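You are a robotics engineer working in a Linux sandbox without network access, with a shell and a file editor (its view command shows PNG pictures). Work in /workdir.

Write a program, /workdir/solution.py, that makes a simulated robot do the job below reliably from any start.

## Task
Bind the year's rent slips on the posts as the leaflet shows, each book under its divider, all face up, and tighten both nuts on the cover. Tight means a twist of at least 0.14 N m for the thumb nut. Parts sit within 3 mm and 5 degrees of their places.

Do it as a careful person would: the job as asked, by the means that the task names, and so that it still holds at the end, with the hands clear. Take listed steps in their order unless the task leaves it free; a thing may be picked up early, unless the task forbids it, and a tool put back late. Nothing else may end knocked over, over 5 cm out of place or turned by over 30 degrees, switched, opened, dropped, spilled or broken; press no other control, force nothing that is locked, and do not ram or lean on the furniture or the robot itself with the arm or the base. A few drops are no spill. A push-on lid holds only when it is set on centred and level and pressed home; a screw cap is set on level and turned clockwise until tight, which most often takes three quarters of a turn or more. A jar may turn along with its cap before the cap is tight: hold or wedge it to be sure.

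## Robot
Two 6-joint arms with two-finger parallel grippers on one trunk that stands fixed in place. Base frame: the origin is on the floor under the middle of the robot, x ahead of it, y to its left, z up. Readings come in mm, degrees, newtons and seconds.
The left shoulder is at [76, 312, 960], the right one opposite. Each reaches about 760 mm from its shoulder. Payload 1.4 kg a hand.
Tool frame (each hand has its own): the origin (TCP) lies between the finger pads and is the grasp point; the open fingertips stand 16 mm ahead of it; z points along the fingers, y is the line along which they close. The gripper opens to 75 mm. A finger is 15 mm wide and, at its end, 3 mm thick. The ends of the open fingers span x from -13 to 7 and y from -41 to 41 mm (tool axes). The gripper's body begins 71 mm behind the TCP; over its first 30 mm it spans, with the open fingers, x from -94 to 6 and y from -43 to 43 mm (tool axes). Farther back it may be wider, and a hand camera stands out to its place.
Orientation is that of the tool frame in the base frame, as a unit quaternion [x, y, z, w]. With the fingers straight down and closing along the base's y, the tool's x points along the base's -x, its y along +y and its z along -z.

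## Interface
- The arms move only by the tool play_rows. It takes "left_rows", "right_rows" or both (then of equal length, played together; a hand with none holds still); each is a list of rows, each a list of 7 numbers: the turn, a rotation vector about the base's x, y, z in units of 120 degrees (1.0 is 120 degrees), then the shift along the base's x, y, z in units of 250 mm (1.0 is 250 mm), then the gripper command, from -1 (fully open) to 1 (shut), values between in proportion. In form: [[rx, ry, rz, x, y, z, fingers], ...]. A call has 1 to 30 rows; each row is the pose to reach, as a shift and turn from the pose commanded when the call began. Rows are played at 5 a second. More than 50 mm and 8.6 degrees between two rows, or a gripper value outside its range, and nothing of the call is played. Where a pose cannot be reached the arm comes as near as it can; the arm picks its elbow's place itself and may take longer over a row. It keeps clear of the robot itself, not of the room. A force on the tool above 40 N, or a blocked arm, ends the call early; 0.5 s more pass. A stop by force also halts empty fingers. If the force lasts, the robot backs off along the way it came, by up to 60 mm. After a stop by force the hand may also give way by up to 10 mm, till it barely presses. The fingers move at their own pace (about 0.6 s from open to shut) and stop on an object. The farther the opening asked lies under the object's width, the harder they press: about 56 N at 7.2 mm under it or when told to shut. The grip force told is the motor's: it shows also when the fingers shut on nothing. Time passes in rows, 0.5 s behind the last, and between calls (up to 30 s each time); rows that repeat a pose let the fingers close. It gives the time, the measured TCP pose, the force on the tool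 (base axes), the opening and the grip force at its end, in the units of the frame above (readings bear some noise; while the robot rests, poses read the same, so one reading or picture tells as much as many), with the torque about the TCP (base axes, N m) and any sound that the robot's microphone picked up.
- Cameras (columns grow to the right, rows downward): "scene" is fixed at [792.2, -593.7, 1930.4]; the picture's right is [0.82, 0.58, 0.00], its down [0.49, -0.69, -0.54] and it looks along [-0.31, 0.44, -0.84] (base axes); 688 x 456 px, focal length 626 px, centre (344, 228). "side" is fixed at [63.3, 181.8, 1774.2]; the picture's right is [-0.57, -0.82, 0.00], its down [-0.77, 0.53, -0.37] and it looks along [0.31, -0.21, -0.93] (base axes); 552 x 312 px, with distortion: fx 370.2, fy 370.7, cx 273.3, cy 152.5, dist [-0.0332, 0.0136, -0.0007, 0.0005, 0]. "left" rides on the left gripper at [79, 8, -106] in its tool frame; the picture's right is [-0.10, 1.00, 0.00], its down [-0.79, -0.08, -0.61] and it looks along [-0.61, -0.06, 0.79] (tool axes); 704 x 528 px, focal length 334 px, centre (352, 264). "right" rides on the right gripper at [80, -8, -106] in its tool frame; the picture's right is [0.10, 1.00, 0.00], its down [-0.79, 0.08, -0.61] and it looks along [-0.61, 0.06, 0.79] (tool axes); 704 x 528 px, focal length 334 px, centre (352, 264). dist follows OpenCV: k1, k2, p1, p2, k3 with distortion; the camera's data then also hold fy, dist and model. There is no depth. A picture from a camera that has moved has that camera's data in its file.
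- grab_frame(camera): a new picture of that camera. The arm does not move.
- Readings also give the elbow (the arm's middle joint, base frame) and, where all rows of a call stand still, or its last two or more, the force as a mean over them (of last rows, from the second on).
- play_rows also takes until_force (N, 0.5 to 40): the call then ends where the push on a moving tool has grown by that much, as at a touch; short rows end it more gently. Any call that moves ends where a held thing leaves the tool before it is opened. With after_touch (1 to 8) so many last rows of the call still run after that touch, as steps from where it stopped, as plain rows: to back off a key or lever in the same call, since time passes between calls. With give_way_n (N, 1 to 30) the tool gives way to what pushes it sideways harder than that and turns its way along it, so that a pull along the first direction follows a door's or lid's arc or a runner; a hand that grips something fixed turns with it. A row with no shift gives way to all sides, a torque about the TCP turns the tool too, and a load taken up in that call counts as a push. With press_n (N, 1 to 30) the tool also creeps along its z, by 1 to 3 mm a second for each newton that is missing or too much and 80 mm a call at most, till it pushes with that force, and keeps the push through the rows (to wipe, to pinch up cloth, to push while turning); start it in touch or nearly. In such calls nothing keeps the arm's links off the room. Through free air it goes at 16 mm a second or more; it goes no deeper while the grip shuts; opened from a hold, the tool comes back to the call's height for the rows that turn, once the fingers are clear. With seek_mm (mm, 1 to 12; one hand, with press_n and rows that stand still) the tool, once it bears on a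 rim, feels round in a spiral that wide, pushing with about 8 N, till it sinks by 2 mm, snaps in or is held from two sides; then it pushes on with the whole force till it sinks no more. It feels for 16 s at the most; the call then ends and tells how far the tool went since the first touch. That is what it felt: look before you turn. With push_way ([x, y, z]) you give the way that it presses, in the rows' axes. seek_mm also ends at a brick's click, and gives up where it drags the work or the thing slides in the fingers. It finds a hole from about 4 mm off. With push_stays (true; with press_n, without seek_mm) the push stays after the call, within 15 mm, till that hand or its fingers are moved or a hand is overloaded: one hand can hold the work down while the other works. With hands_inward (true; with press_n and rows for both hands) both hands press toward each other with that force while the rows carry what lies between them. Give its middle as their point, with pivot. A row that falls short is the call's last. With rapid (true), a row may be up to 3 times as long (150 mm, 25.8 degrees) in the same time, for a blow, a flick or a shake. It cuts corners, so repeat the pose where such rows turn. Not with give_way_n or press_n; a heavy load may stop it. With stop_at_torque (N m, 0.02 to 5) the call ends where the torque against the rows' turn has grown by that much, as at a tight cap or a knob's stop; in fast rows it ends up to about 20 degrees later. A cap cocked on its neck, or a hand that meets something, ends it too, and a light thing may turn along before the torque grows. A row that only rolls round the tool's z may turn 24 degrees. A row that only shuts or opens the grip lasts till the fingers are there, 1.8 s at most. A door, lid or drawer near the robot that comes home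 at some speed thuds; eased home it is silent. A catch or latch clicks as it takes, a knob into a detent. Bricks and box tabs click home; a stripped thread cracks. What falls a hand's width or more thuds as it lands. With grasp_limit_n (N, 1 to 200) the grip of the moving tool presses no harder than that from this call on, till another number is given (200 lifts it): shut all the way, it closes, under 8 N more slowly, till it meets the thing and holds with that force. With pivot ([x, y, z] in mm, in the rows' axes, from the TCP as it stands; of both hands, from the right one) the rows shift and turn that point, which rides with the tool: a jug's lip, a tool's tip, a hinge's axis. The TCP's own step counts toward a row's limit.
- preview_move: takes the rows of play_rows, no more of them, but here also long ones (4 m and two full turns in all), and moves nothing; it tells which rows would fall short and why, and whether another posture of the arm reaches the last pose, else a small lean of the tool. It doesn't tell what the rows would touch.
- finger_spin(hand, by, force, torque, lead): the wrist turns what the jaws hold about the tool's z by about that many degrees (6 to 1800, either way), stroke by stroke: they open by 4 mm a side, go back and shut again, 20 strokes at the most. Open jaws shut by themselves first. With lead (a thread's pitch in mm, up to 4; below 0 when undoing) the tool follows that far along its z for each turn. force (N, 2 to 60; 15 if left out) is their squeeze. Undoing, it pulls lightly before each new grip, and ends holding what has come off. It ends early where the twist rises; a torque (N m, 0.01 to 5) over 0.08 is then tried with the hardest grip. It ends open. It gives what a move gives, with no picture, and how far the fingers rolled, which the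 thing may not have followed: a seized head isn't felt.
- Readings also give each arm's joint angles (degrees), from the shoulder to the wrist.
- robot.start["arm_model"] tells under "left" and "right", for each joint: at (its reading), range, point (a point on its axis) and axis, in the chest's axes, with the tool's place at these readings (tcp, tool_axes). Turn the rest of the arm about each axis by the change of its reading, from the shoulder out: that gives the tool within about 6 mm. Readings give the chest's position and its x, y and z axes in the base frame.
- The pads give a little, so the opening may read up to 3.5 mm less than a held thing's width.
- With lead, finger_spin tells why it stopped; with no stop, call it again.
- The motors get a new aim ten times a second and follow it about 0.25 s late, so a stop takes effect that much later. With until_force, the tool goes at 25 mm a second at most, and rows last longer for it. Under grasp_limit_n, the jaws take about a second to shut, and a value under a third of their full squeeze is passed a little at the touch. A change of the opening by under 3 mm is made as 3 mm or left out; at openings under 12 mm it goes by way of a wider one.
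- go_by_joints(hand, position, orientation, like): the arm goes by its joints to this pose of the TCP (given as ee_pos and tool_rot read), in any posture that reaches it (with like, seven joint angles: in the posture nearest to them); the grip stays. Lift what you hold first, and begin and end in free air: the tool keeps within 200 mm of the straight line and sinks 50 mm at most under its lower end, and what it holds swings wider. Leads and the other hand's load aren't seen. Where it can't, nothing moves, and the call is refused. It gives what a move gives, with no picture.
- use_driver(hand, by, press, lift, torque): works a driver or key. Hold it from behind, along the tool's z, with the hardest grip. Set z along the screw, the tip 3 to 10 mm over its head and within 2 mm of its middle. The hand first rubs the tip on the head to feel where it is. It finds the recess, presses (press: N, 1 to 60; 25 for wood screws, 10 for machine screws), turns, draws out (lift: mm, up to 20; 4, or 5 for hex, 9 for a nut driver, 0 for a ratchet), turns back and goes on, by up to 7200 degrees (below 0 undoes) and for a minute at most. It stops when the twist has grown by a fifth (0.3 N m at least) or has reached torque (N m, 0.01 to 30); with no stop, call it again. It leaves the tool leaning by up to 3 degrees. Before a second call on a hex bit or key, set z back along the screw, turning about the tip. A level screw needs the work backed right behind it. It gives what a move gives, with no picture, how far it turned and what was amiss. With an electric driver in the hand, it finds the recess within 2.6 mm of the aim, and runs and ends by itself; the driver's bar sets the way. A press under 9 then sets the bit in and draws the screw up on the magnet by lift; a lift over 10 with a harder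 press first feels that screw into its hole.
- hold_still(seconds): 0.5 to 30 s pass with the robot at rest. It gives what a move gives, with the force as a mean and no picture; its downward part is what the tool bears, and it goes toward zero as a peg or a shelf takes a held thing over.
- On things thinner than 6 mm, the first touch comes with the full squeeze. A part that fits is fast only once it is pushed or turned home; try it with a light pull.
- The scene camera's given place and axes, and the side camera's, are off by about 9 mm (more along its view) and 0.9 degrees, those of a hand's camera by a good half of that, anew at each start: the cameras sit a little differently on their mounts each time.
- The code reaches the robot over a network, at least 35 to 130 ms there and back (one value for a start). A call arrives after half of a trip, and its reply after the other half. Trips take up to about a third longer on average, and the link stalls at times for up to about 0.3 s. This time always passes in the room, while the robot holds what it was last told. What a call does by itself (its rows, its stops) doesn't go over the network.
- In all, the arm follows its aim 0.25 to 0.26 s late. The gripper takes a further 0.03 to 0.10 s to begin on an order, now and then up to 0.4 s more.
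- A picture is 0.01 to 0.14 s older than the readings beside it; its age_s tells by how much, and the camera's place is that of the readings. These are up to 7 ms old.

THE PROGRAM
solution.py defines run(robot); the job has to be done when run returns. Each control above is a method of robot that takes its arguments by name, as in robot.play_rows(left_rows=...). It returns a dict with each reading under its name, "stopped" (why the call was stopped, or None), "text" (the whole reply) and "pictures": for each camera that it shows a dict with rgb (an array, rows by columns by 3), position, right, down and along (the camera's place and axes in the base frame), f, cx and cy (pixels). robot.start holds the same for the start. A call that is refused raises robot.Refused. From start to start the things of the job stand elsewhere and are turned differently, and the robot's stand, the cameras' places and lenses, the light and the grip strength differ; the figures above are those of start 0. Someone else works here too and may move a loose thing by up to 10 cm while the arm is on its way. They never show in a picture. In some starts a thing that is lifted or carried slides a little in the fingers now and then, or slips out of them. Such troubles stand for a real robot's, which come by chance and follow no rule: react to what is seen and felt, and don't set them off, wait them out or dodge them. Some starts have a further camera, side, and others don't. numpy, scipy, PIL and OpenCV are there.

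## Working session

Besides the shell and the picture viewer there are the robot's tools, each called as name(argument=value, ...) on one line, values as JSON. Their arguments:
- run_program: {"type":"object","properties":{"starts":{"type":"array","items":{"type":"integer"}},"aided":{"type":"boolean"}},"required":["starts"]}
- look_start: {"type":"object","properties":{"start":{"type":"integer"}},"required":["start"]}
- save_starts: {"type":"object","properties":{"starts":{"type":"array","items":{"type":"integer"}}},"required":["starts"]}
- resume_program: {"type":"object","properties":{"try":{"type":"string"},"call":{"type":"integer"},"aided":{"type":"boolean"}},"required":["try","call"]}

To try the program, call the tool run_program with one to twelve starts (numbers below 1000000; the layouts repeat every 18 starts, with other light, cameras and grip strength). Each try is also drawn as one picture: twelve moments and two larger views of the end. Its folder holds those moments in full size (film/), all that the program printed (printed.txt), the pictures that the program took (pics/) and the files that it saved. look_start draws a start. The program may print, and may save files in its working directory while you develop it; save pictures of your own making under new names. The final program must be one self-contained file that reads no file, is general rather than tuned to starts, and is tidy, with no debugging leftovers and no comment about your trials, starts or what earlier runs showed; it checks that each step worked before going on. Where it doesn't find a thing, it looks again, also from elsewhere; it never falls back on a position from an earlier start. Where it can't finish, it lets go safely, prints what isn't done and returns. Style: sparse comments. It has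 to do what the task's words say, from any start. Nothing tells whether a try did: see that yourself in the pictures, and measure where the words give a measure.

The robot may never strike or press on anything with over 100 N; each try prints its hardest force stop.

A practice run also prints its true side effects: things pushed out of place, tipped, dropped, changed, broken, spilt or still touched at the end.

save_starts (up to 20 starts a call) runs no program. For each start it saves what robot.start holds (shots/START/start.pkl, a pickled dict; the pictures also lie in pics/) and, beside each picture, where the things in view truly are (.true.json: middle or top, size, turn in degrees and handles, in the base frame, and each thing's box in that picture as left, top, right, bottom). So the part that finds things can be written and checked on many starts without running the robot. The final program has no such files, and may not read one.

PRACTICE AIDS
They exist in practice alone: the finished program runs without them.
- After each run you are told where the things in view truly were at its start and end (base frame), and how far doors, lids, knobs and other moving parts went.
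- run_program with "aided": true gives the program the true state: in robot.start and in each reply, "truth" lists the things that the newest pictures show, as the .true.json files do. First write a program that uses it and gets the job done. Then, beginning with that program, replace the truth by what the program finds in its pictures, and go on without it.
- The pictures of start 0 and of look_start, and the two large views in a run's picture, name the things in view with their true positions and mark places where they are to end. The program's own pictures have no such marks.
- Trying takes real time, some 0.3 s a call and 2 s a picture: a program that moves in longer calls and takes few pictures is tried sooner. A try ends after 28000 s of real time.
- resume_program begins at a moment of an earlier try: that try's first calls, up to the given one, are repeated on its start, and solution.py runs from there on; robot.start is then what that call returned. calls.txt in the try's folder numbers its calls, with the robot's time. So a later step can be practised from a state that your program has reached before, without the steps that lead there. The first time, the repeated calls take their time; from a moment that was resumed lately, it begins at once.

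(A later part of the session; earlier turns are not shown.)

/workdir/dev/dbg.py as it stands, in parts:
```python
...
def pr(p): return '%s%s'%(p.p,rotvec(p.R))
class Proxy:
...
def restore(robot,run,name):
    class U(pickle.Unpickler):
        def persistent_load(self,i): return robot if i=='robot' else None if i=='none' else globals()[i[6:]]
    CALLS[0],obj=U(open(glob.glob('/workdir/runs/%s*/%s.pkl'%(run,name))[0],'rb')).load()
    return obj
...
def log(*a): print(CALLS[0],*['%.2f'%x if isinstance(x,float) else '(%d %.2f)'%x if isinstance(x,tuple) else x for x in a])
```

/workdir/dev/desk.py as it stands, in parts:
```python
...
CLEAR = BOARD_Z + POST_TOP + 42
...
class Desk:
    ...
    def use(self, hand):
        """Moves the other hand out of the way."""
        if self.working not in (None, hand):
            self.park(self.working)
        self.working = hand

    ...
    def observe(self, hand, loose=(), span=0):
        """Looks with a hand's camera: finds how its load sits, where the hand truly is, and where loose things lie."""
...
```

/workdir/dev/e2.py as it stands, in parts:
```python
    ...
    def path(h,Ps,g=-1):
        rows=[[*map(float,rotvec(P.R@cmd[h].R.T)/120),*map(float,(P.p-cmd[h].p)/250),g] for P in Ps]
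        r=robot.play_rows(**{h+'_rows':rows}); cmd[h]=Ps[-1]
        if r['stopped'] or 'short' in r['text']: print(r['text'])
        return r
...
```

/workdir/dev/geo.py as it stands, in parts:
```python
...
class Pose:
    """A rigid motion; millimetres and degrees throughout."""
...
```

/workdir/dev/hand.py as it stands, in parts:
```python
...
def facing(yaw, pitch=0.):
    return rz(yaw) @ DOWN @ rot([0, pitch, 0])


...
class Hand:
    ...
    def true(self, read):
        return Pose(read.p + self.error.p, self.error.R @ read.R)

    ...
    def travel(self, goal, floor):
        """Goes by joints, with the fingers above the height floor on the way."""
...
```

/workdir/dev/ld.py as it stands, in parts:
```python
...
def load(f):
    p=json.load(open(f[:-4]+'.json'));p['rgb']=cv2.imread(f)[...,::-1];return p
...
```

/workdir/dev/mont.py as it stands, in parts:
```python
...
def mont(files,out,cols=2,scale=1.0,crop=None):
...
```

```bash
cd /workdir; cat dev/plates.py dev/e5.py dev/dbg.py dev/build.py dev/dm.py dev/ld.py dev/kit.py
```

```text
from desk import *

PLATE_GRIP = 35
DEPTH = {'book': 8., 'divider': 7., 'cover': 8.}


def plate_grasp(plate, flip, pitch, lean, along):
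    """The tool's pose in a plate's frame, the fingers across its width."""
    R = rot([0, -lean, 0]) @ facing(flip, pitch)
    tips = TIPS @ R.T
    floor = RAISE + plate.thick - 1.5 - 33 * np.sin(np.radians(abs(lean)))
    depth = min(DEPTH[plate.kind] + 10 * np.sin(np.radians(abs(lean))), floor)
    return Pose([0, along - tips[:, 1].mean(), -depth - tips[:, 2].min()], R).shifted([-tips[:, 0].mean(), 0, 0])


def choose_grasp(desk, plate):
    """The hand and grasp that reach both the plate and the posts most easily."""
    seat, best = desk.binder.pose @ Pose([0, 0, plate.thick]), (np.inf, None, None)
    for lean in range(0, 12, 2):
        for pitch in range(-25, 16, 5):
            for along in (0, -14, 14):
                effort = 5 * lean + .4 * abs(pitch + 5) + .3 * abs(along)
                for hand in desk.hands:
                    for flip in (90, -90):
                        if effort >= best[0]:
                            continue
                        grasp = plate_grasp(plate, flip, pitch, lean, along)
                        spots = [(seat @ grasp).shifted(85 * UP), seat @ grasp, plate.pose @ grasp,
                                 (plate.pose @ grasp).shifted(25 * UP)]
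                        if all(hand.slack(p) > 3 for p in spots):
                            spare = [hand.chain.inverse(hand.as_read(p))[1] for p in spots]
                            cost = effort + 700 / spare[0] + 150 / spare[2] + 3 * (hand is not desk.working)
                            best = min(best, (cost, hand, grasp), key=lambda b: b[0])
    return best[1:]


def pick_plate(desk, hand, plate, grasp):
    desk.use(hand)
    hand.opening = OPEN
    hand.travel(hand.within_reach((plate.pose @ grasp).shifted(70 * UP)), CLEAR)
    fit = desk.observe(hand, [plate], span=6)
    if not fit or fit.support(plate)[1] < .55:
        return False
    hand.opening = 68
    hand.glide((plate.pose @ grasp).shifted(22 * UP), step=12)
    desk.observe(hand, [plate])
    for _ in range(4):
        hand.glide(plate.pose @ grasp, step=5)
        fit = desk.observe(hand, [plate])
        off = (plate.pose.inv @ hand.pose).p - grasp.p
        log('pick', plate.name, off, fit and fit.support(plate))
        if abs(off[0]) < 4 and abs(off[1]) < 5 and off[2] < 2:
            break
    hand.grip(0, grasp_limit_n=PLATE_GRIP)
    rest = Thing('rest', rest_body(), Pose([*plate.pose.p[:2], BOARD_Z + RAISE], desk.binder.pose.R), 3.)
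    desk.rests.append(rest)
    hand.load, hand.held = plate, hand.pose.inv @ plate.pose
    hand.held.p[1] = 0
    hand.glide(hand.within_reach(hand.pose.shifted(25 * UP)), step=8)
    desk.observe(hand)
    return True


class Descent:
    """Lowers a load along one line, always in the same way, so that what a look finds can be corrected.

    Heights are those of the load over the pose entry.
    """

    def __init__(self, desk, hand, entry, spots):
        self.desk, self.hand, self.entry, self.spots = desk, hand, entry, spots
        self.line = hand.as_read(entry @ hand.held.inv)
        self.lead = FRICTION * np.where(self.q(-5) > self.q(5) - .02, 1, -1)
        self.z = (entry.inv @ hand.pose @ hand.held).p[2]

    def q(self, z):
        return self.hand.chain.inverse(self.line.shifted(z * UP))[0]

    def approach(self, z):
        back = self.q(20) - self.lead - .6 * np.sign(self.lead)
        way = [self.q(h) + self.lead for h in np.r_[19, np.linspace(15, z, 6)]]
        self.hand.run([self.q(max(self.z, 16)), back, back, self.q(21), *way])
        self.z = z

    def to(self, z, step=2.):
        """Goes on to height z; tells how far the hand stays above its aim."""
        lead = self.lead if z < self.z else self.lead * [1, -1, -1, -1, 1, 1]
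        self.hand.run([self.q(h) + lead for h in np.linspace(self.z, z, int(abs(z - self.z) / step) + 2)[1:]])
        self.z = z
        return self.hand.read.p[2] - self.line.p[2] - z

    def look(self):
        """How far the load's holes are from the entry."""
        self.desk.observe(self.hand)
        self.off = self.entry.inv @ self.hand.pose @ self.hand.held
        self.miss = self.off(self.spots) - self.spots
        log('z', round(self.z), self.miss.ravel(), rotvec(self.off.R))
        return self.miss

    def correct(self, gain, toward=(0, 0)):
        centre = self.hand.as_read(self.hand.pose @ self.hand.held @ Pose(self.spots.mean(0))).p - self.z * UP
        miss = self.miss.mean(0) - [*toward, self.z]
        if self.miss[:, 2].min() < 1.5:
            miss[2] = 0
        self.line = self.line.turned(-gain * rotvec(self.off.R), centre).shifted(-gain * self.entry.R @ miss * [1, 1, .6])


def thread_plate(desk, hand, plate):
    """Threads the held plate on the posts and lowers it on the stack."""
    entry = desk.binder.pose @ Pose([0, 0, POST_TOP - BASE_THICK + plate.thick])
    hand.travel(hand.within_reach(entry.shifted(28 * UP) @ hand.held.inv), CLEAR)
    desk.observe(hand, span=3)
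    way = Descent(desk, hand, entry, HOLES)
    toward = np.zeros(2)
    for attempt in range(14):
        way.approach(5)
        miss = way.look()
        if np.linalg.norm(miss[:, :2] - toward, axis=1).max() < 1.:
            way.to(way.z - miss[:, 2].max() - 7)
            if way.look()[:, 2].max() < -1.5:
                break
            way.to(10, 4)
        way.correct(1. if attempt == 0 else .7, toward)
    else:
        return False
    rest = sum(p.thick for p in desk.stack) + BASE_THICK - POST_TOP
    tips = (hand.held.inv(TIPS + [0, 27, 0])[:, 2].min(), hand.held.inv(TIPS - [0, 27, 0])[:, 2].min())
    stop = rest + max(-min(tips) - plate.thick, 0) + 1.5
    for _ in range(5):
        goal = way.z - way.miss[:, 2].mean() + stop
        while way.z > goal:
            lag = way.to(max(way.z - 16, goal), 2.5)
            log('lag', round(lag, 1), hand.reply[hand.name + '_wrist_force'])
            if lag > 9:
                break
        if way.look()[:, 2].mean() < stop + 3.5:
            break
        if lag > 9:
            way.to(way.z + lag + 3)
            way.line = way.line.shifted(-2 * unit(way.miss.mean(0) * [1, 1, 0]))
            way.look()
    hand.grip(68)
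    hand.load, plate.pose, plate.give = None, entry @ Pose([0, 0, rest]), 1.
    desk.stack.append(plate)
    hand.glide(hand.within_reach(Pose([*hand.pose.p[:2], CLEAR + 10], hand.pose.R)), step=15)
    fit = desk.observe(hand, [plate])
    log('placed', plate.name, fit and fit.support(plate), pr(desk.binder.pose.inv @ plate.pose))
    return bool(fit) and fit.support(plate)[1] > .6
def run(robot):
    robot=Proxy(robot)
    d=Desk(robot); d.overview(robot.start['pictures']['scene'])
    for h in d.hands: d.park(h)
    if any(p.pose is None for p in d.plates): d.overview(robot.grab_frame(camera='scene')['pictures']['scene'])
    B=d.binder.pose
    for h,flip in zip(d.hands[::-1],(90,-90)):
        d.use(h); h.travel(h.within_reach(B@Pose([0,0,150],facing(flip,0))),CLEAR+20); d.observe(h,span=12); d.observe(h); d.hands[0].error.p=h.error.p.copy()
    for plate in d.plates:
        h,g=choose_grasp(d,plate); log(plate.name,h and h.name,h and pr(g)); HELD0[0]=g.inv.R
        if not pick_plate(d,h,plate,g): return
        if not thread_plate(d,h,plate): return
        save(d,'after%d'%len(d.stack))
    d.park(h); save(d,'stacked')
import pickle,sys,io,glob
np.set_printoptions(precision=1,suppress=True,linewidth=200,sign=' ')
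SHOT=[0]; CALLS=[0]; HELD0=[np.eye(3)]; QUIET=[False]
def pr(p): return '%s%s'%(p.p,rotvec(p.R))
class Proxy:
    def __init__(self,robot): self._r=robot; self.start=robot.start; self.Refused=robot.Refused
    def __getattr__(self,n):
        f=getattr(self._r,n)
        def g(**k): CALLS[0]+=1; return f(**k)
        return g
class _P(pickle.Pickler):
    def persistent_id(self,o):
        if isinstance(o,Proxy): return 'robot'
        if isinstance(o,(View,Fit)): return 'none'
        if isinstance(o,type) and globals().get(o.__name__) is o and o.__module__==__name__: return 'class:'+o.__name__
def save(obj,name):
    with open(name+'.pkl','wb') as f: _P(f).dump((CALLS[0],obj))
    print('SAVED',name,CALLS[0])
def restore(robot,run,name):
    class U(pickle.Unpickler):
        def persistent_load(self,i): return robot if i=='robot' else None if i=='none' else globals()[i[6:]]
    CALLS[0],obj=U(open(glob.glob('/workdir/runs/%s*/%s.pkl'%(run,name))[0],'rb')).load()
    return obj
def snap(desk,tag=''):
    view=desk.view
    im=np.clip(view.img,0,255).astype('u1')[...,::-1].copy()
    im[view.hidden>0]=(im[view.hidden>0]*.85+np.array([25,0,0])).astype('u1')
    for f in (desk.fit,desk.inhand):
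      if f is not None and len(f.points):
        for (u,v),g in zip(view.pixel(f.cam.inv(f.points)),f.good): cv2.circle(im,(int(u*8),int(v*8)),6,(255,255,0) if g else (255,0,255),-1,cv2.LINE_AA,3)
    SHOT[0]=CALLS[0]; cv2.putText(im,'%d %s'%(SHOT[0],tag),(4,520),0,.6,(0,255,255),2)
    cv2.imwrite('d%03d.jpg'%SHOT[0],im)
_observe=Desk.observe
def observe(self,hand,*a,**k):
    r=_observe(self,hand,*a,**k); snap(self)
    f=self.fit
    with open('state%03d.pkl'%CALLS[0],'wb') as o: _P(o).dump((CALLS[0],self))
    if not QUIET[0]: print('  see%d n=%d sh=%.2f err=%s'%(SHOT[0]+0,f.count,f.share,pr(hand.error)),'' if self.inhand is None else 'held %.2f %s'%(self.inhand.share,pr(hand.held@Pose(R=HELD0[0].T))))
    return r
Desk.observe=observe
def log(*a): print(CALLS[0],*['%.2f'%x if isinstance(x,float) else '(%d %.2f)'%x if isinstance(x,tuple) else x for x in a])
import sys,re
out=[]
for m in sys.argv[1:]:
    s=open(f'/workdir/dev/{m}.py').read()
    s=re.sub(r'^from (geo|vis|kin|kit|parts|desk|job|nuts|plates|hand) import \*\n','',s,flags=re.M)
    out.append(s.strip('\n')+'\n')
open('/workdir/solution.py','w').write('\n\n'.join(out))
import sys,glob; sys.path.insert(0,'/workdir/dev')
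from mont import mont
run=sorted(glob.glob('/workdir/runs/%s*'%sys.argv[1]))[0]
a=sys.argv+[None]*3
mont([f'{run}/d{int(n):03d}.jpg' for n in a[2].split(',')],'/workdir/pics/a.png',int(a[3] or 2),float(a[4] or 1),a[5] and [int(x) for x in a[5].split(',')])
import sys; sys.path.insert(0,'/workdir/dev')
import importlib,glob,pickle,json,os
import solution as S
from solution import *
sys.path.insert(0,'/workdir')
def load(f):
    p=json.load(open(f[:-4]+'.json'));p['rgb']=cv2.imread(f)[...,::-1];return p
def state(f):
    class U(pickle.Unpickler):
        def persistent_load(self,i): return None if i in('robot','none') else getattr(S,i[6:])
    return U(open(f,'rb')).load()[1]
def shots(run):
    run=glob.glob('/workdir/runs/%s*'%run)[0]
    st=sorted(glob.glob(run+'/state*.pkl')); pics=[p for p in sorted(glob.glob(run+'/pics/*.png')) if not os.path.basename(p).startswith('000') and p[-8:] in('left.png','ight.png')]
    return list(zip(st,pics[-len(st):]))
def draw(view,fits,scale=1):
    im=np.clip(view.img,0,255).astype('u1')[...,::-1].copy()
    im=cv2.resize(im,None,fx=scale,fy=scale,interpolation=cv2.INTER_CUBIC)
    for f in fits:
      if f is not None and len(f.points):
        for (u,v),g in zip((view.pixel(f.cam.inv(f.points))+.5)*scale-.5,f.good): cv2.circle(im,(int(u*8),int(v*8)),8,(255,255,0) if g else (255,0,255),-1,cv2.LINE_AA,3)
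    return im
def flat(view,cam,pose,x0,x1,y0,y1,k=8):
    i,j=np.indices((int((x1-x0)*k),int((y1-y0)*k)))
    P=np.dstack([x1-(i+.5)/k,y1-(j+.5)/k,0*i]); return np.clip(view.at(view.img,view.pixel(cam.inv(pose(P)))),0,255).astype('u1')[...,::-1].copy()
np.set_printoptions(precision=2,suppress=True,linewidth=200,sign=' ')
from parts import *
import json,pickle,glob
np.set_printoptions(precision=2,suppress=True,linewidth=200,sign=' ')
def load(f):
    p=json.load(open(f[:-4]+'.json'));p['rgb']=cv2.imread(f)[...,::-1];return p
def draw(view,fit,scale=1):
    im=np.clip(view.img,0,255).astype('u1')[...,::-1].copy()
    im[view.hidden>0]=im[view.hidden>0]//2+np.array([60,0,0],'u1')
    im=cv2.resize(im,None,fx=scale,fy=scale,interpolation=cv2.INTER_CUBIC)
    for f in (fit if isinstance(fit,list) else [fit]):
      if f is not None and len(f.points):
        for (u,v),g in zip((view.pixel(f.cam.inv(f.points))+.5)*scale-.5,f.good): cv2.circle(im,(int(u*8),int(v*8)),8,(255,255,0) if g else (255,0,255),-1,cv2.LINE_AA,3)
    return im
def truth(st):
    out={}
    for t in json.load(open(f'/workdir/shots/{st}/pics/000_scene.true.json'))['things']:
        n=t['name'].replace('slip ','').replace('binder ','');R=rz(t['yaw']+90);c=np.array([*t['centre'][:2],t['foot_top_z'][1]])
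        if 'nut' in n: out.setdefault('nuts',[]).append(t)
        else: out[n]=Pose(c+R@[0,5*('divider' in n),0],R)
    if 'cover' in out: out['binder']=Pose(out['cover'].p-[104,70,7])
    return out
```

```bash
cd /workdir; ls runs/012_start6 | head -30; ls runs/012_start6/pics | tail -5; tail -30 runs/012_start6/printed.txt; python3 -c "
import json
for t in json.load(open('shots/6/pics/000_scene.true.json'))['things']:
    if 'nut' in t['name'] or 'binder' in t['name'] or 'post' in t['name']: print(t)
"; tail -3 runs/012_start6/calls.txt
```

```text
after1.pkl
after2.pkl
after3.pkl
after4.pkl
after5.pkl
after6.pkl
after7.pkl
after8.pkl
after9.pkl
calls.txt
d004.jpg
d005.jpg
d008.jpg
d009.jpg
d011.jpg
d013.jpg
d015.jpg
d018.jpg
d020.jpg
d022.jpg
d024.jpg
d026.jpg
d029.jpg
d031.jpg
d033.jpg
d036.jpg
d038.jpg
d040.jpg
d044.jpg
d047.jpg
287_right.png
289_right.json
289_right.png
292_right.json
292_right.png
  see226 n=403 sh=0.92 err=[ 7.9  4.2 -1.6][-1.8  0.6 -0.1] held 1.00 [-4.1  0.   9.3][-0.  -0.2  0. ]
226 z 5 [ 0.1  0.4  5.4 -0.1  0.4  5.3] [-0.1  0.1  0.1]
  see228 n=378 sh=0.90 err=[ 8.1  4.  -1.8][-1.8  0.6 -0.1] held 0.95 [-4.1  0.   9.3][-0.1 -0.1  0. ]
228 z -7 [-0.2  0.2 -7.5 -0.4  0.2 -7.6] [-0.1  0.1  0.1]
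229 lag -1.60 [0.5, -0.9, 1.8]
  see230 n=372 sh=0.89 err=[ 8.   3.9 -1.6][-1.9  0.6 -0.1] held 0.95 [-4.1  0.   9.3][-0.  -0.1  0. ]
230 z -9 [-0.6 -0.  -9.2 -0.7 -0.  -9.4] [-0.1  0.1  0.1]
  see233 n=560 sh=0.95 err=[ 7.3  4.4 -2.7][-1.9  0.7 -0. ] 
233 placed red divider (102 0.89) [-0.4 -1.5 44. ][ 0.   0.   0.1]
SAVED after8 233
233 cover right [  0.  -18.2   7.3][-119.3 -119.3  -15.7]
  see235 n=415 sh=0.92 err=[ 6.7  7.  -4.3][-1.4  1.1  0.2] 
  see237 n=330 sh=0.90 err=[ 6.3  6.9 -4.3][-1.5  1.2 -0. ] 
  see239 n=237 sh=0.84 err=[ 9.1  6.  -3.9][-1.4  1.4 -0.3] 
239 pick cover [-1.5 -0.6 -1.1] (159 0.88)
  see242 n=159 sh=0.86 err=[ 9.3  5.6 -5.9][-0.7  2.4 -0.5] held 0.91 [ 18.2   0.2   9. ][ 0.1  0.6  0.2]
  see244 n=224 sh=0.97 err=[ 5.8  7.7 -3.7][-1.5  1.   0.2] held 0.92 [ 18.2   0.2   9. ][ 0.1  0.6  0.2]
  see246 n=204 sh=0.93 err=[ 7.2  5.3 -2.7][-1.4  0.9 -0. ] held 0.91 [ 18.2   0.2   9. ][ 0.1  0.6  0.2]
246 z 5 [-0.2 -2.9  3.   0.4 -2.9  2.4] [-0.4  0.3 -0.4]
  see248 n=200 sh=0.96 err=[ 7.5  5.5 -2.7][-1.4  0.9 -0. ] held 0.92 [ 18.2   0.2   9. ][ 0.1  0.6  0.2]
248 z 5 [-0.1 -0.   4.  -0.1 -0.   3.8] [-0.1  0.2  0. ]
  see250 n=169 sh=0.83 err=[ 7.8  5.4 -2.8][-1.4  1.  -0.1] held 0.95 [ 18.2   0.2   9. ][ 0.2  0.5  0.2]
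250 z -6 [ 0.1  0.2 -6.4  0.   0.2 -6.5] [-0.1  0.1  0. ]
251 lag -2.00 [-0.4, -0.5, 1.2]
  see252 n=178 sh=0.88 err=[ 7.6  4.9 -2.7][-1.4  0.9  0. ] held 0.92 [ 18.2   0.2   9. ][ 0.2  0.6  0.2]
252 z -7 [-0.1 -0.5 -6.7 -0.2 -0.5 -6.8] [-0.1  0.   0.1]
  see255 n=378 sh=0.96 err=[ 7.2  5.6 -3.8][-1.4  1.1 -0.1] 
255 placed cover (173 0.96) [  0.1   0.2  49. ][ 0.  0.  0.]
SAVED after9 255
SAVED stacked 256
{'name': 'binder cover', 'centre': [541.0, 10.0, 755.0], 'size': [126.0, 54.0, 5.0], 'yaw': -90.0, 'tilt': 0, 'foot_top_z': [753.0, 758.0], 'box': [375, 251, 451, 316]}
{'name': 'thumb nut', 'centre': [377.0, -112.0, 751.0], 'size': [22.0, 22.0, 12.0], 'yaw': -21.0, 'tilt': 0, 'foot_top_z': [745.0, 757.0], 'box': [292, 252, 305, 265]}
{'name': 'thumb nut', 'centre': [560.0, -121.0, 751.0], 'size': [22.0, 22.0, 12.0], 'yaw': -173.0, 'tilt': 0, 'foot_top_z': [745.0, 757.0], 'box': [355, 331, 369, 345]}
{'name': 'post binder', 'centre': [437.0, -60.0, 777.0], 'size': [130.0, 58.0, 65.0], 'yaw': -90.0, 'tilt': 0, 'foot_top_z': [745.0, 810.0], 'box': [303, 235, 382, 300]}
{'name': 'binder work board', 'centre': [429.0, -60.0, 741.0], 'size': [660.0, 320.0, 23.0], 'yaw': -90.0, 'tilt': 0, 'foot_top_z': [730.0, 753.0], 'box': [127, 121, 535, 456]}
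254 339.1 s play_rows
255 339.1 s grab_frame
256 343.2 s play_rows
```

View /workdir/runs/012_start6/film.png

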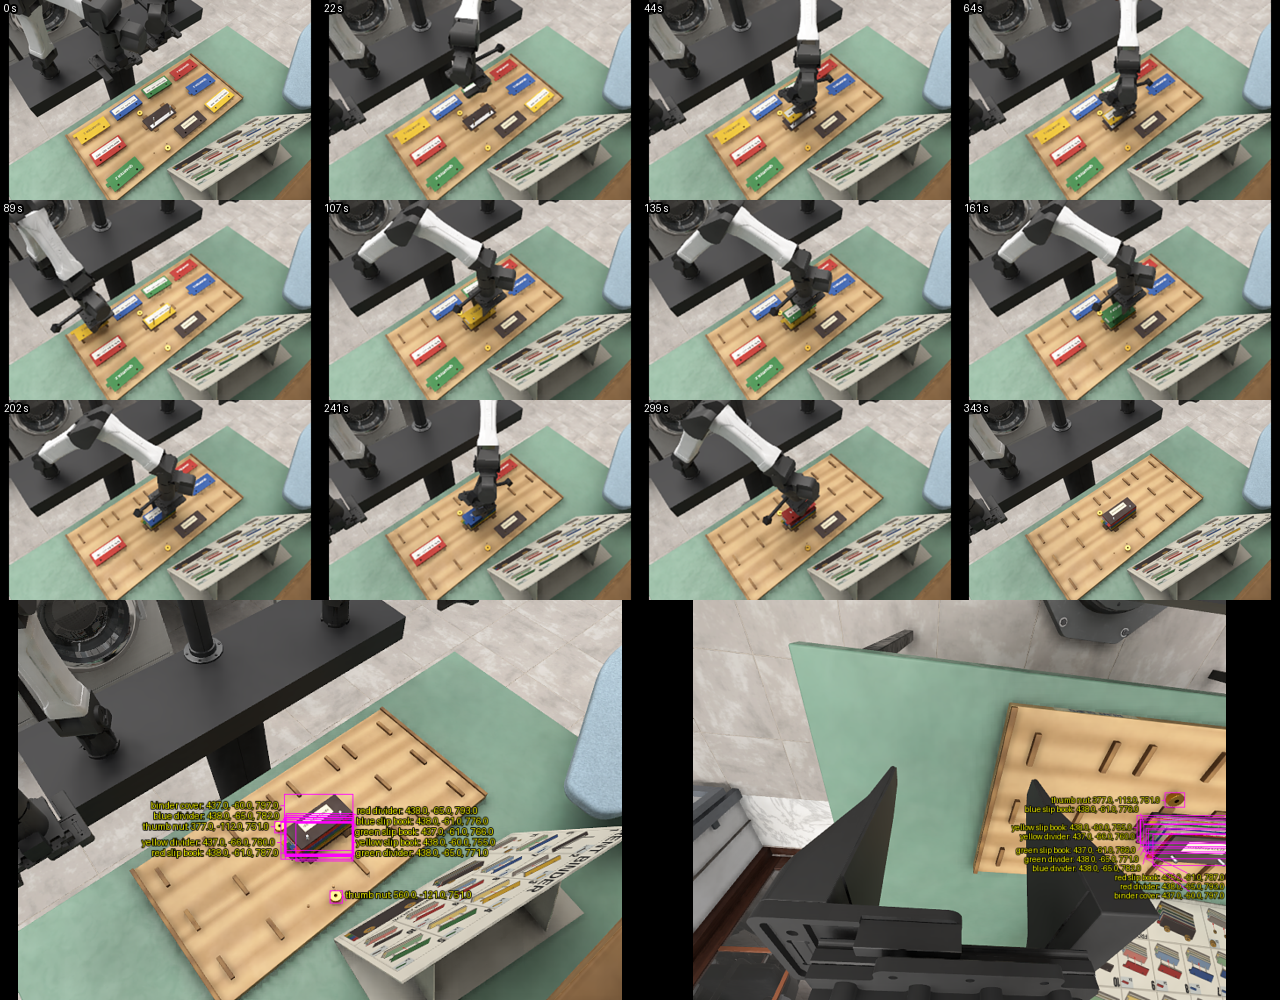

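```bash
cd /workdir; cat > dev/e6.py <<'E'
def run(robot):
    robot=Proxy(robot)
    d=restore(robot,'012_start6','stacked')
    h=d.hands[1]; d.use(h); B=d.binder.pose
    log(pr(B))
    for p in ((-60,-52),(123,-61)):
        for z,pitch in ((70,0),(25,0),(40,-20)):
            h.travel(B@Pose([*p,z+6],facing(90 if p[0]<0 else 0,pitch)),0 if z<70 else CLEAR); d.observe(h,span=6)
    for z,pitch in ((130,0),(85,0)):
        h.travel(B@Pose([16,-40,z],facing(90,pitch)),CLEAR if z>100 else 0); d.observe(h,span=6)
    h.travel(B@Pose([16,-40,120],facing(0,0)),CLEAR); d.observe(h,span=6)
E
python3 dev/build.py geo kin vis parts hand desk plates dbg e6
```

```text
(no output)
```

resume_program(try="012_start6", call=256)

```text
start 6: the program ran to its end; ended at 369 s after 18 calls; force stops 0; side effects: none; picture: runs/013_start6/film.png
truly, at the start (base frame, mm): yellow slip book middle [537.0, 175.0, 757.0], turned -88.0 degrees; yellow divider middle [321.0, -300.0, 754.0], turned -91.0 degrees; green slip book middle [321.0, 19.0, 757.0], turned -92.0 degrees; green divider middle [537.0, -300.0, 754.0], turned -88.0 degrees; blue slip book middle [321.0, -139.0, 757.0], turned -89.0 degrees; blue divider middle [429.0, 170.0, 754.0], turned -92.0 degrees; red slip book middle [429.0, -295.0, 757.0], turned -91.0 degrees; red divider middle [321.0, 170.0, 754.0], turned -89.0 degrees; binder cover middle [541.0, 10.0, 755.0], turned -90.0 degrees; thumb nut middle [377.0, -112.0, 751.0], turned -21.0 degrees; thumb nut middle [560.0, -121.0, 751.0], turned -173.0 degrees; post binder middle [437.0, -60.0, 777.0], turned -90.0 degrees; binder work board middle [429.0, -60.0, 741.0], turned -90.0 degrees
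truly, at the end (base frame, mm): yellow slip book middle [438.0, -60.0, 755.0], turned -90.0 degrees; yellow divider middle [437.0, -66.0, 760.0], turned -90.0 degrees; green slip book middle [437.0, -61.0, 766.0], turned -90.0 degrees; green divider middle [438.0, -65.0, 771.0], turned -90.0 degrees; blue slip book middle [438.0, -61.0, 776.0], turned -90.0 degrees; blue divider middle [438.0, -65.0, 782.0], turned -90.0 degrees; red slip book middle [438.0, -61.0, 787.0], turned -90.0 degrees; red divider middle [438.0, -65.0, 793.0], turned -90.0 degrees; binder cover middle [437.0, -60.0, 797.0], turned -90.0 degrees; thumb nut middle [377.0, -112.0, 751.0], turned -21.0 degrees; thumb nut middle [560.0, -121.0, 751.0], turned -173.0 degrees; post binder middle [437.0, -60.0, 777.0], turned -90.0 degrees; binder work board middle [429.0, -60.0, 741.0], turned -90.0 degrees; rent binder leaflet middle [741.0, 21.0, 863.0], turned -99.0 degrees
256 [443.7 -50.1 751. ][ 0.   0.  -0.3]
  see258 n=409 sh=0.89 err=[ 8.4  4.6  0.1][-1.7  0.6  0.1] 
  see260 n=308 sh=0.84 err=[ 7.5  6.   2.7][-1.9  0.4  0.4] 
  see262 n=470 sh=0.88 err=[ 6.   5.9  0.2][-1.9  0.7  0.2] 
  see264 n=221 sh=0.87 err=[ 2.6  1.2 -2.6][-1.1  1.  -0.2] 
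  see266 n=132 sh=0.78 err=[ 2.4  1.4 -2.7][-1.2  1.4 -0.4] 
  see268 n=97 sh=0.75 err=[ 5.   4.6 -1.6][-1.   1.1  0.4] 
  see270 n=460 sh=0.85 err=[ 8.5  5.4 -0.6][-1.8  0.7  0. ] 
  see272 n=394 sh=0.87 err=[ 8.5  4.6  0.6][-1.7  0.6  0. ] 
  see274 n=503 sh=0.91 err=[ 6.6  7.6  0.2][-1.5  0.6  0.3]
```

```bash
cd /workdir; cat dev/mont.py; ls runs/013_start6/pics | tail -18; python3 - <<'E'
import sys,glob; sys.path.insert(0,'dev')
from mont import mont
p=sorted(glob.glob('runs/013_start6/pics/*right.png'))[-9:]
mont(p[:6],'pics/a.png',2,1,None)
mont(p[6:],'pics/b.png',2,1,None)
E
```

```text
import sys,cv2,numpy as np
def mont(files,out,cols=2,scale=1.0,crop=None):
    ims=[]
    for f in files:
        a=cv2.imread(f) if isinstance(f,str) else f
        if crop: a=a[crop[1]:crop[3],crop[0]:crop[2]]
        a=cv2.resize(a,None,fx=scale,fy=scale,interpolation=cv2.INTER_CUBIC if scale>1 else cv2.INTER_AREA)
        if isinstance(f,str): cv2.putText(a,f.split('/')[-1][:-4],(3,12),0,.45,(255,0,255),1)
        ims.append(a)
    H=max(a.shape[0] for a in ims);W=max(a.shape[1] for a in ims)
    ims=[np.pad(a,((0,H-a.shape[0]),(0,W-a.shape[1]),(0,0))) for a in ims]
    while len(ims)%cols: ims.append(ims[0]*0)
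    cv2.imwrite(out,np.vstack([np.hstack(ims[i:i+cols]) for i in range(0,len(ims),cols)]))
if __name__=='__main__':
    import glob
    run=glob.glob('/workdir/runs/%s*'%sys.argv[1])[0]
    fs=[sorted(glob.glob(f'{run}/pics/{int(n):03d}_*.png'))[0] for n in sys.argv[2].split(',')]
    cols=int(sys.argv[3]) if len(sys.argv)>3 else 2
    sc=float(sys.argv[4]) if len(sys.argv)>4 else 1
    crop=[int(x) for x in sys.argv[5].split(',')] if len(sys.argv)>5 else None
    mont(fs,'/workdir/pics/a.png',cols,sc,crop)
296_right.json
296_right.png
298_right.json
298_right.png
300_right.json
300_right.png
303_right.json
303_right.png
305_right.json
305_right.png
307_right.json
307_right.png
309_right.json
309_right.png
311_right.json
311_right.png
313_right.json
313_right.png
```

View /workdir/pics/a.png

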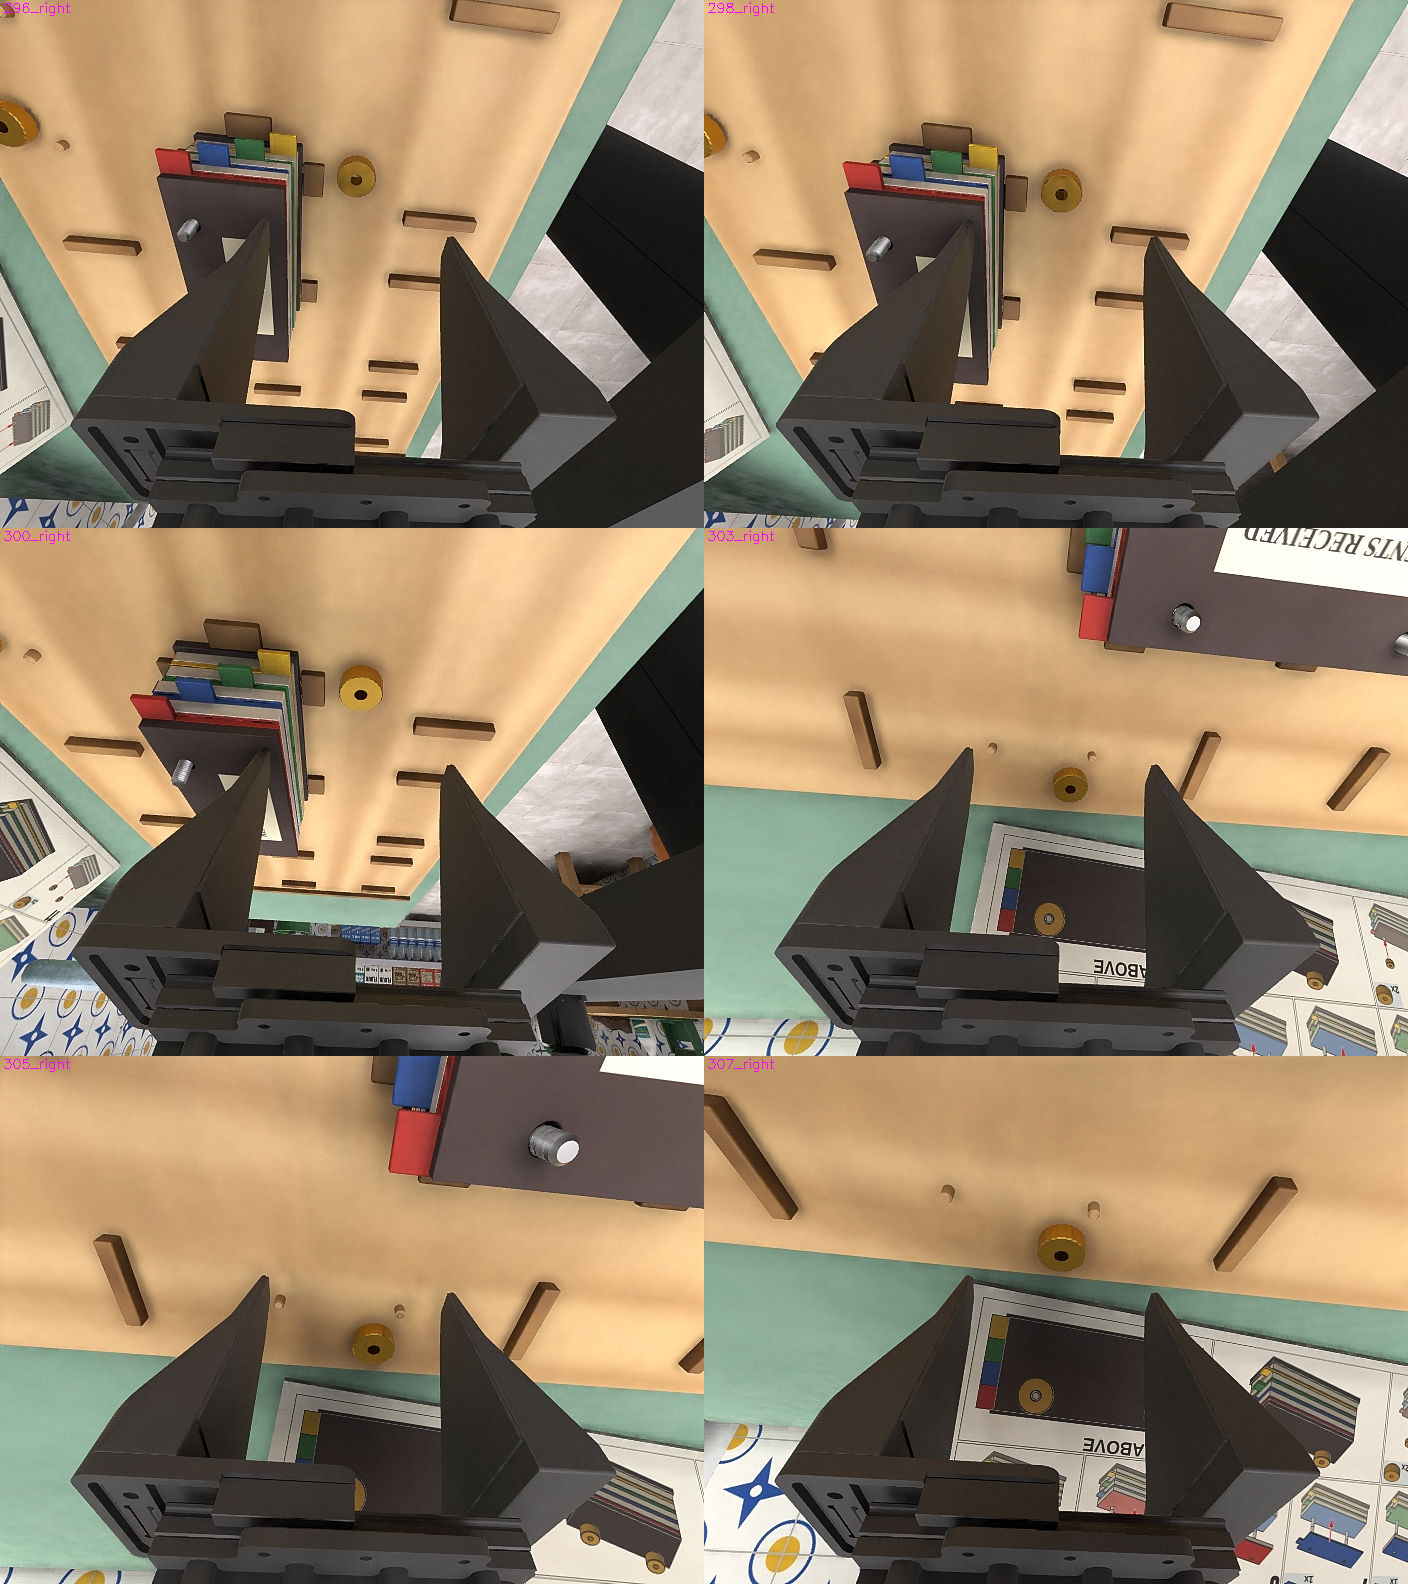

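View /workdir/pics/b.png

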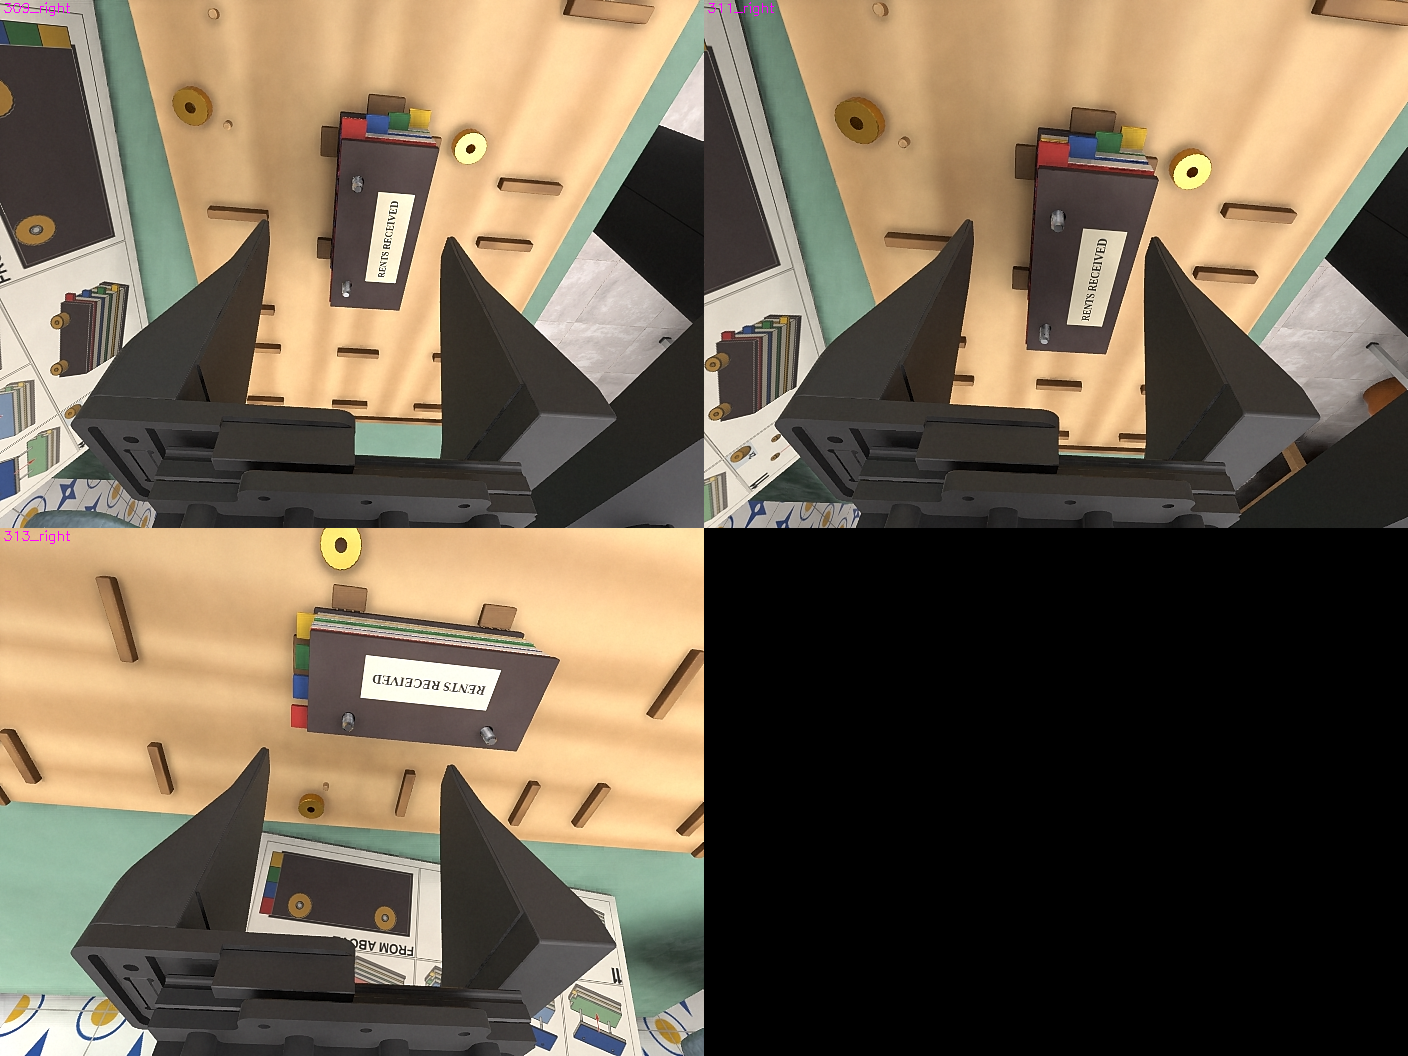

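```bash
cd /workdir; python3 - <<'E'
import sys,glob; sys.path.insert(0,'dev')
from mont import mont
import cv2,numpy as np
R='runs/013_start6/pics/%d_right.png'
L=[(296,356,178),(298,357,192),(300,360,160),(305,372,287),(307,357,192),(311,488,170),(296,30,122),(300,183,245),(305,553,90),(303,483,90),(311,353,220),(313,348,193)]
ims=[]
for n,u,v in L:
    a=cv2.imread(R%n); ims.append(a[v-30:v+30,max(u-30,0):max(u-30,0)+60])
mont(ims,'pics/a.png',4,6,None)
E
```

```text
(no output)
```

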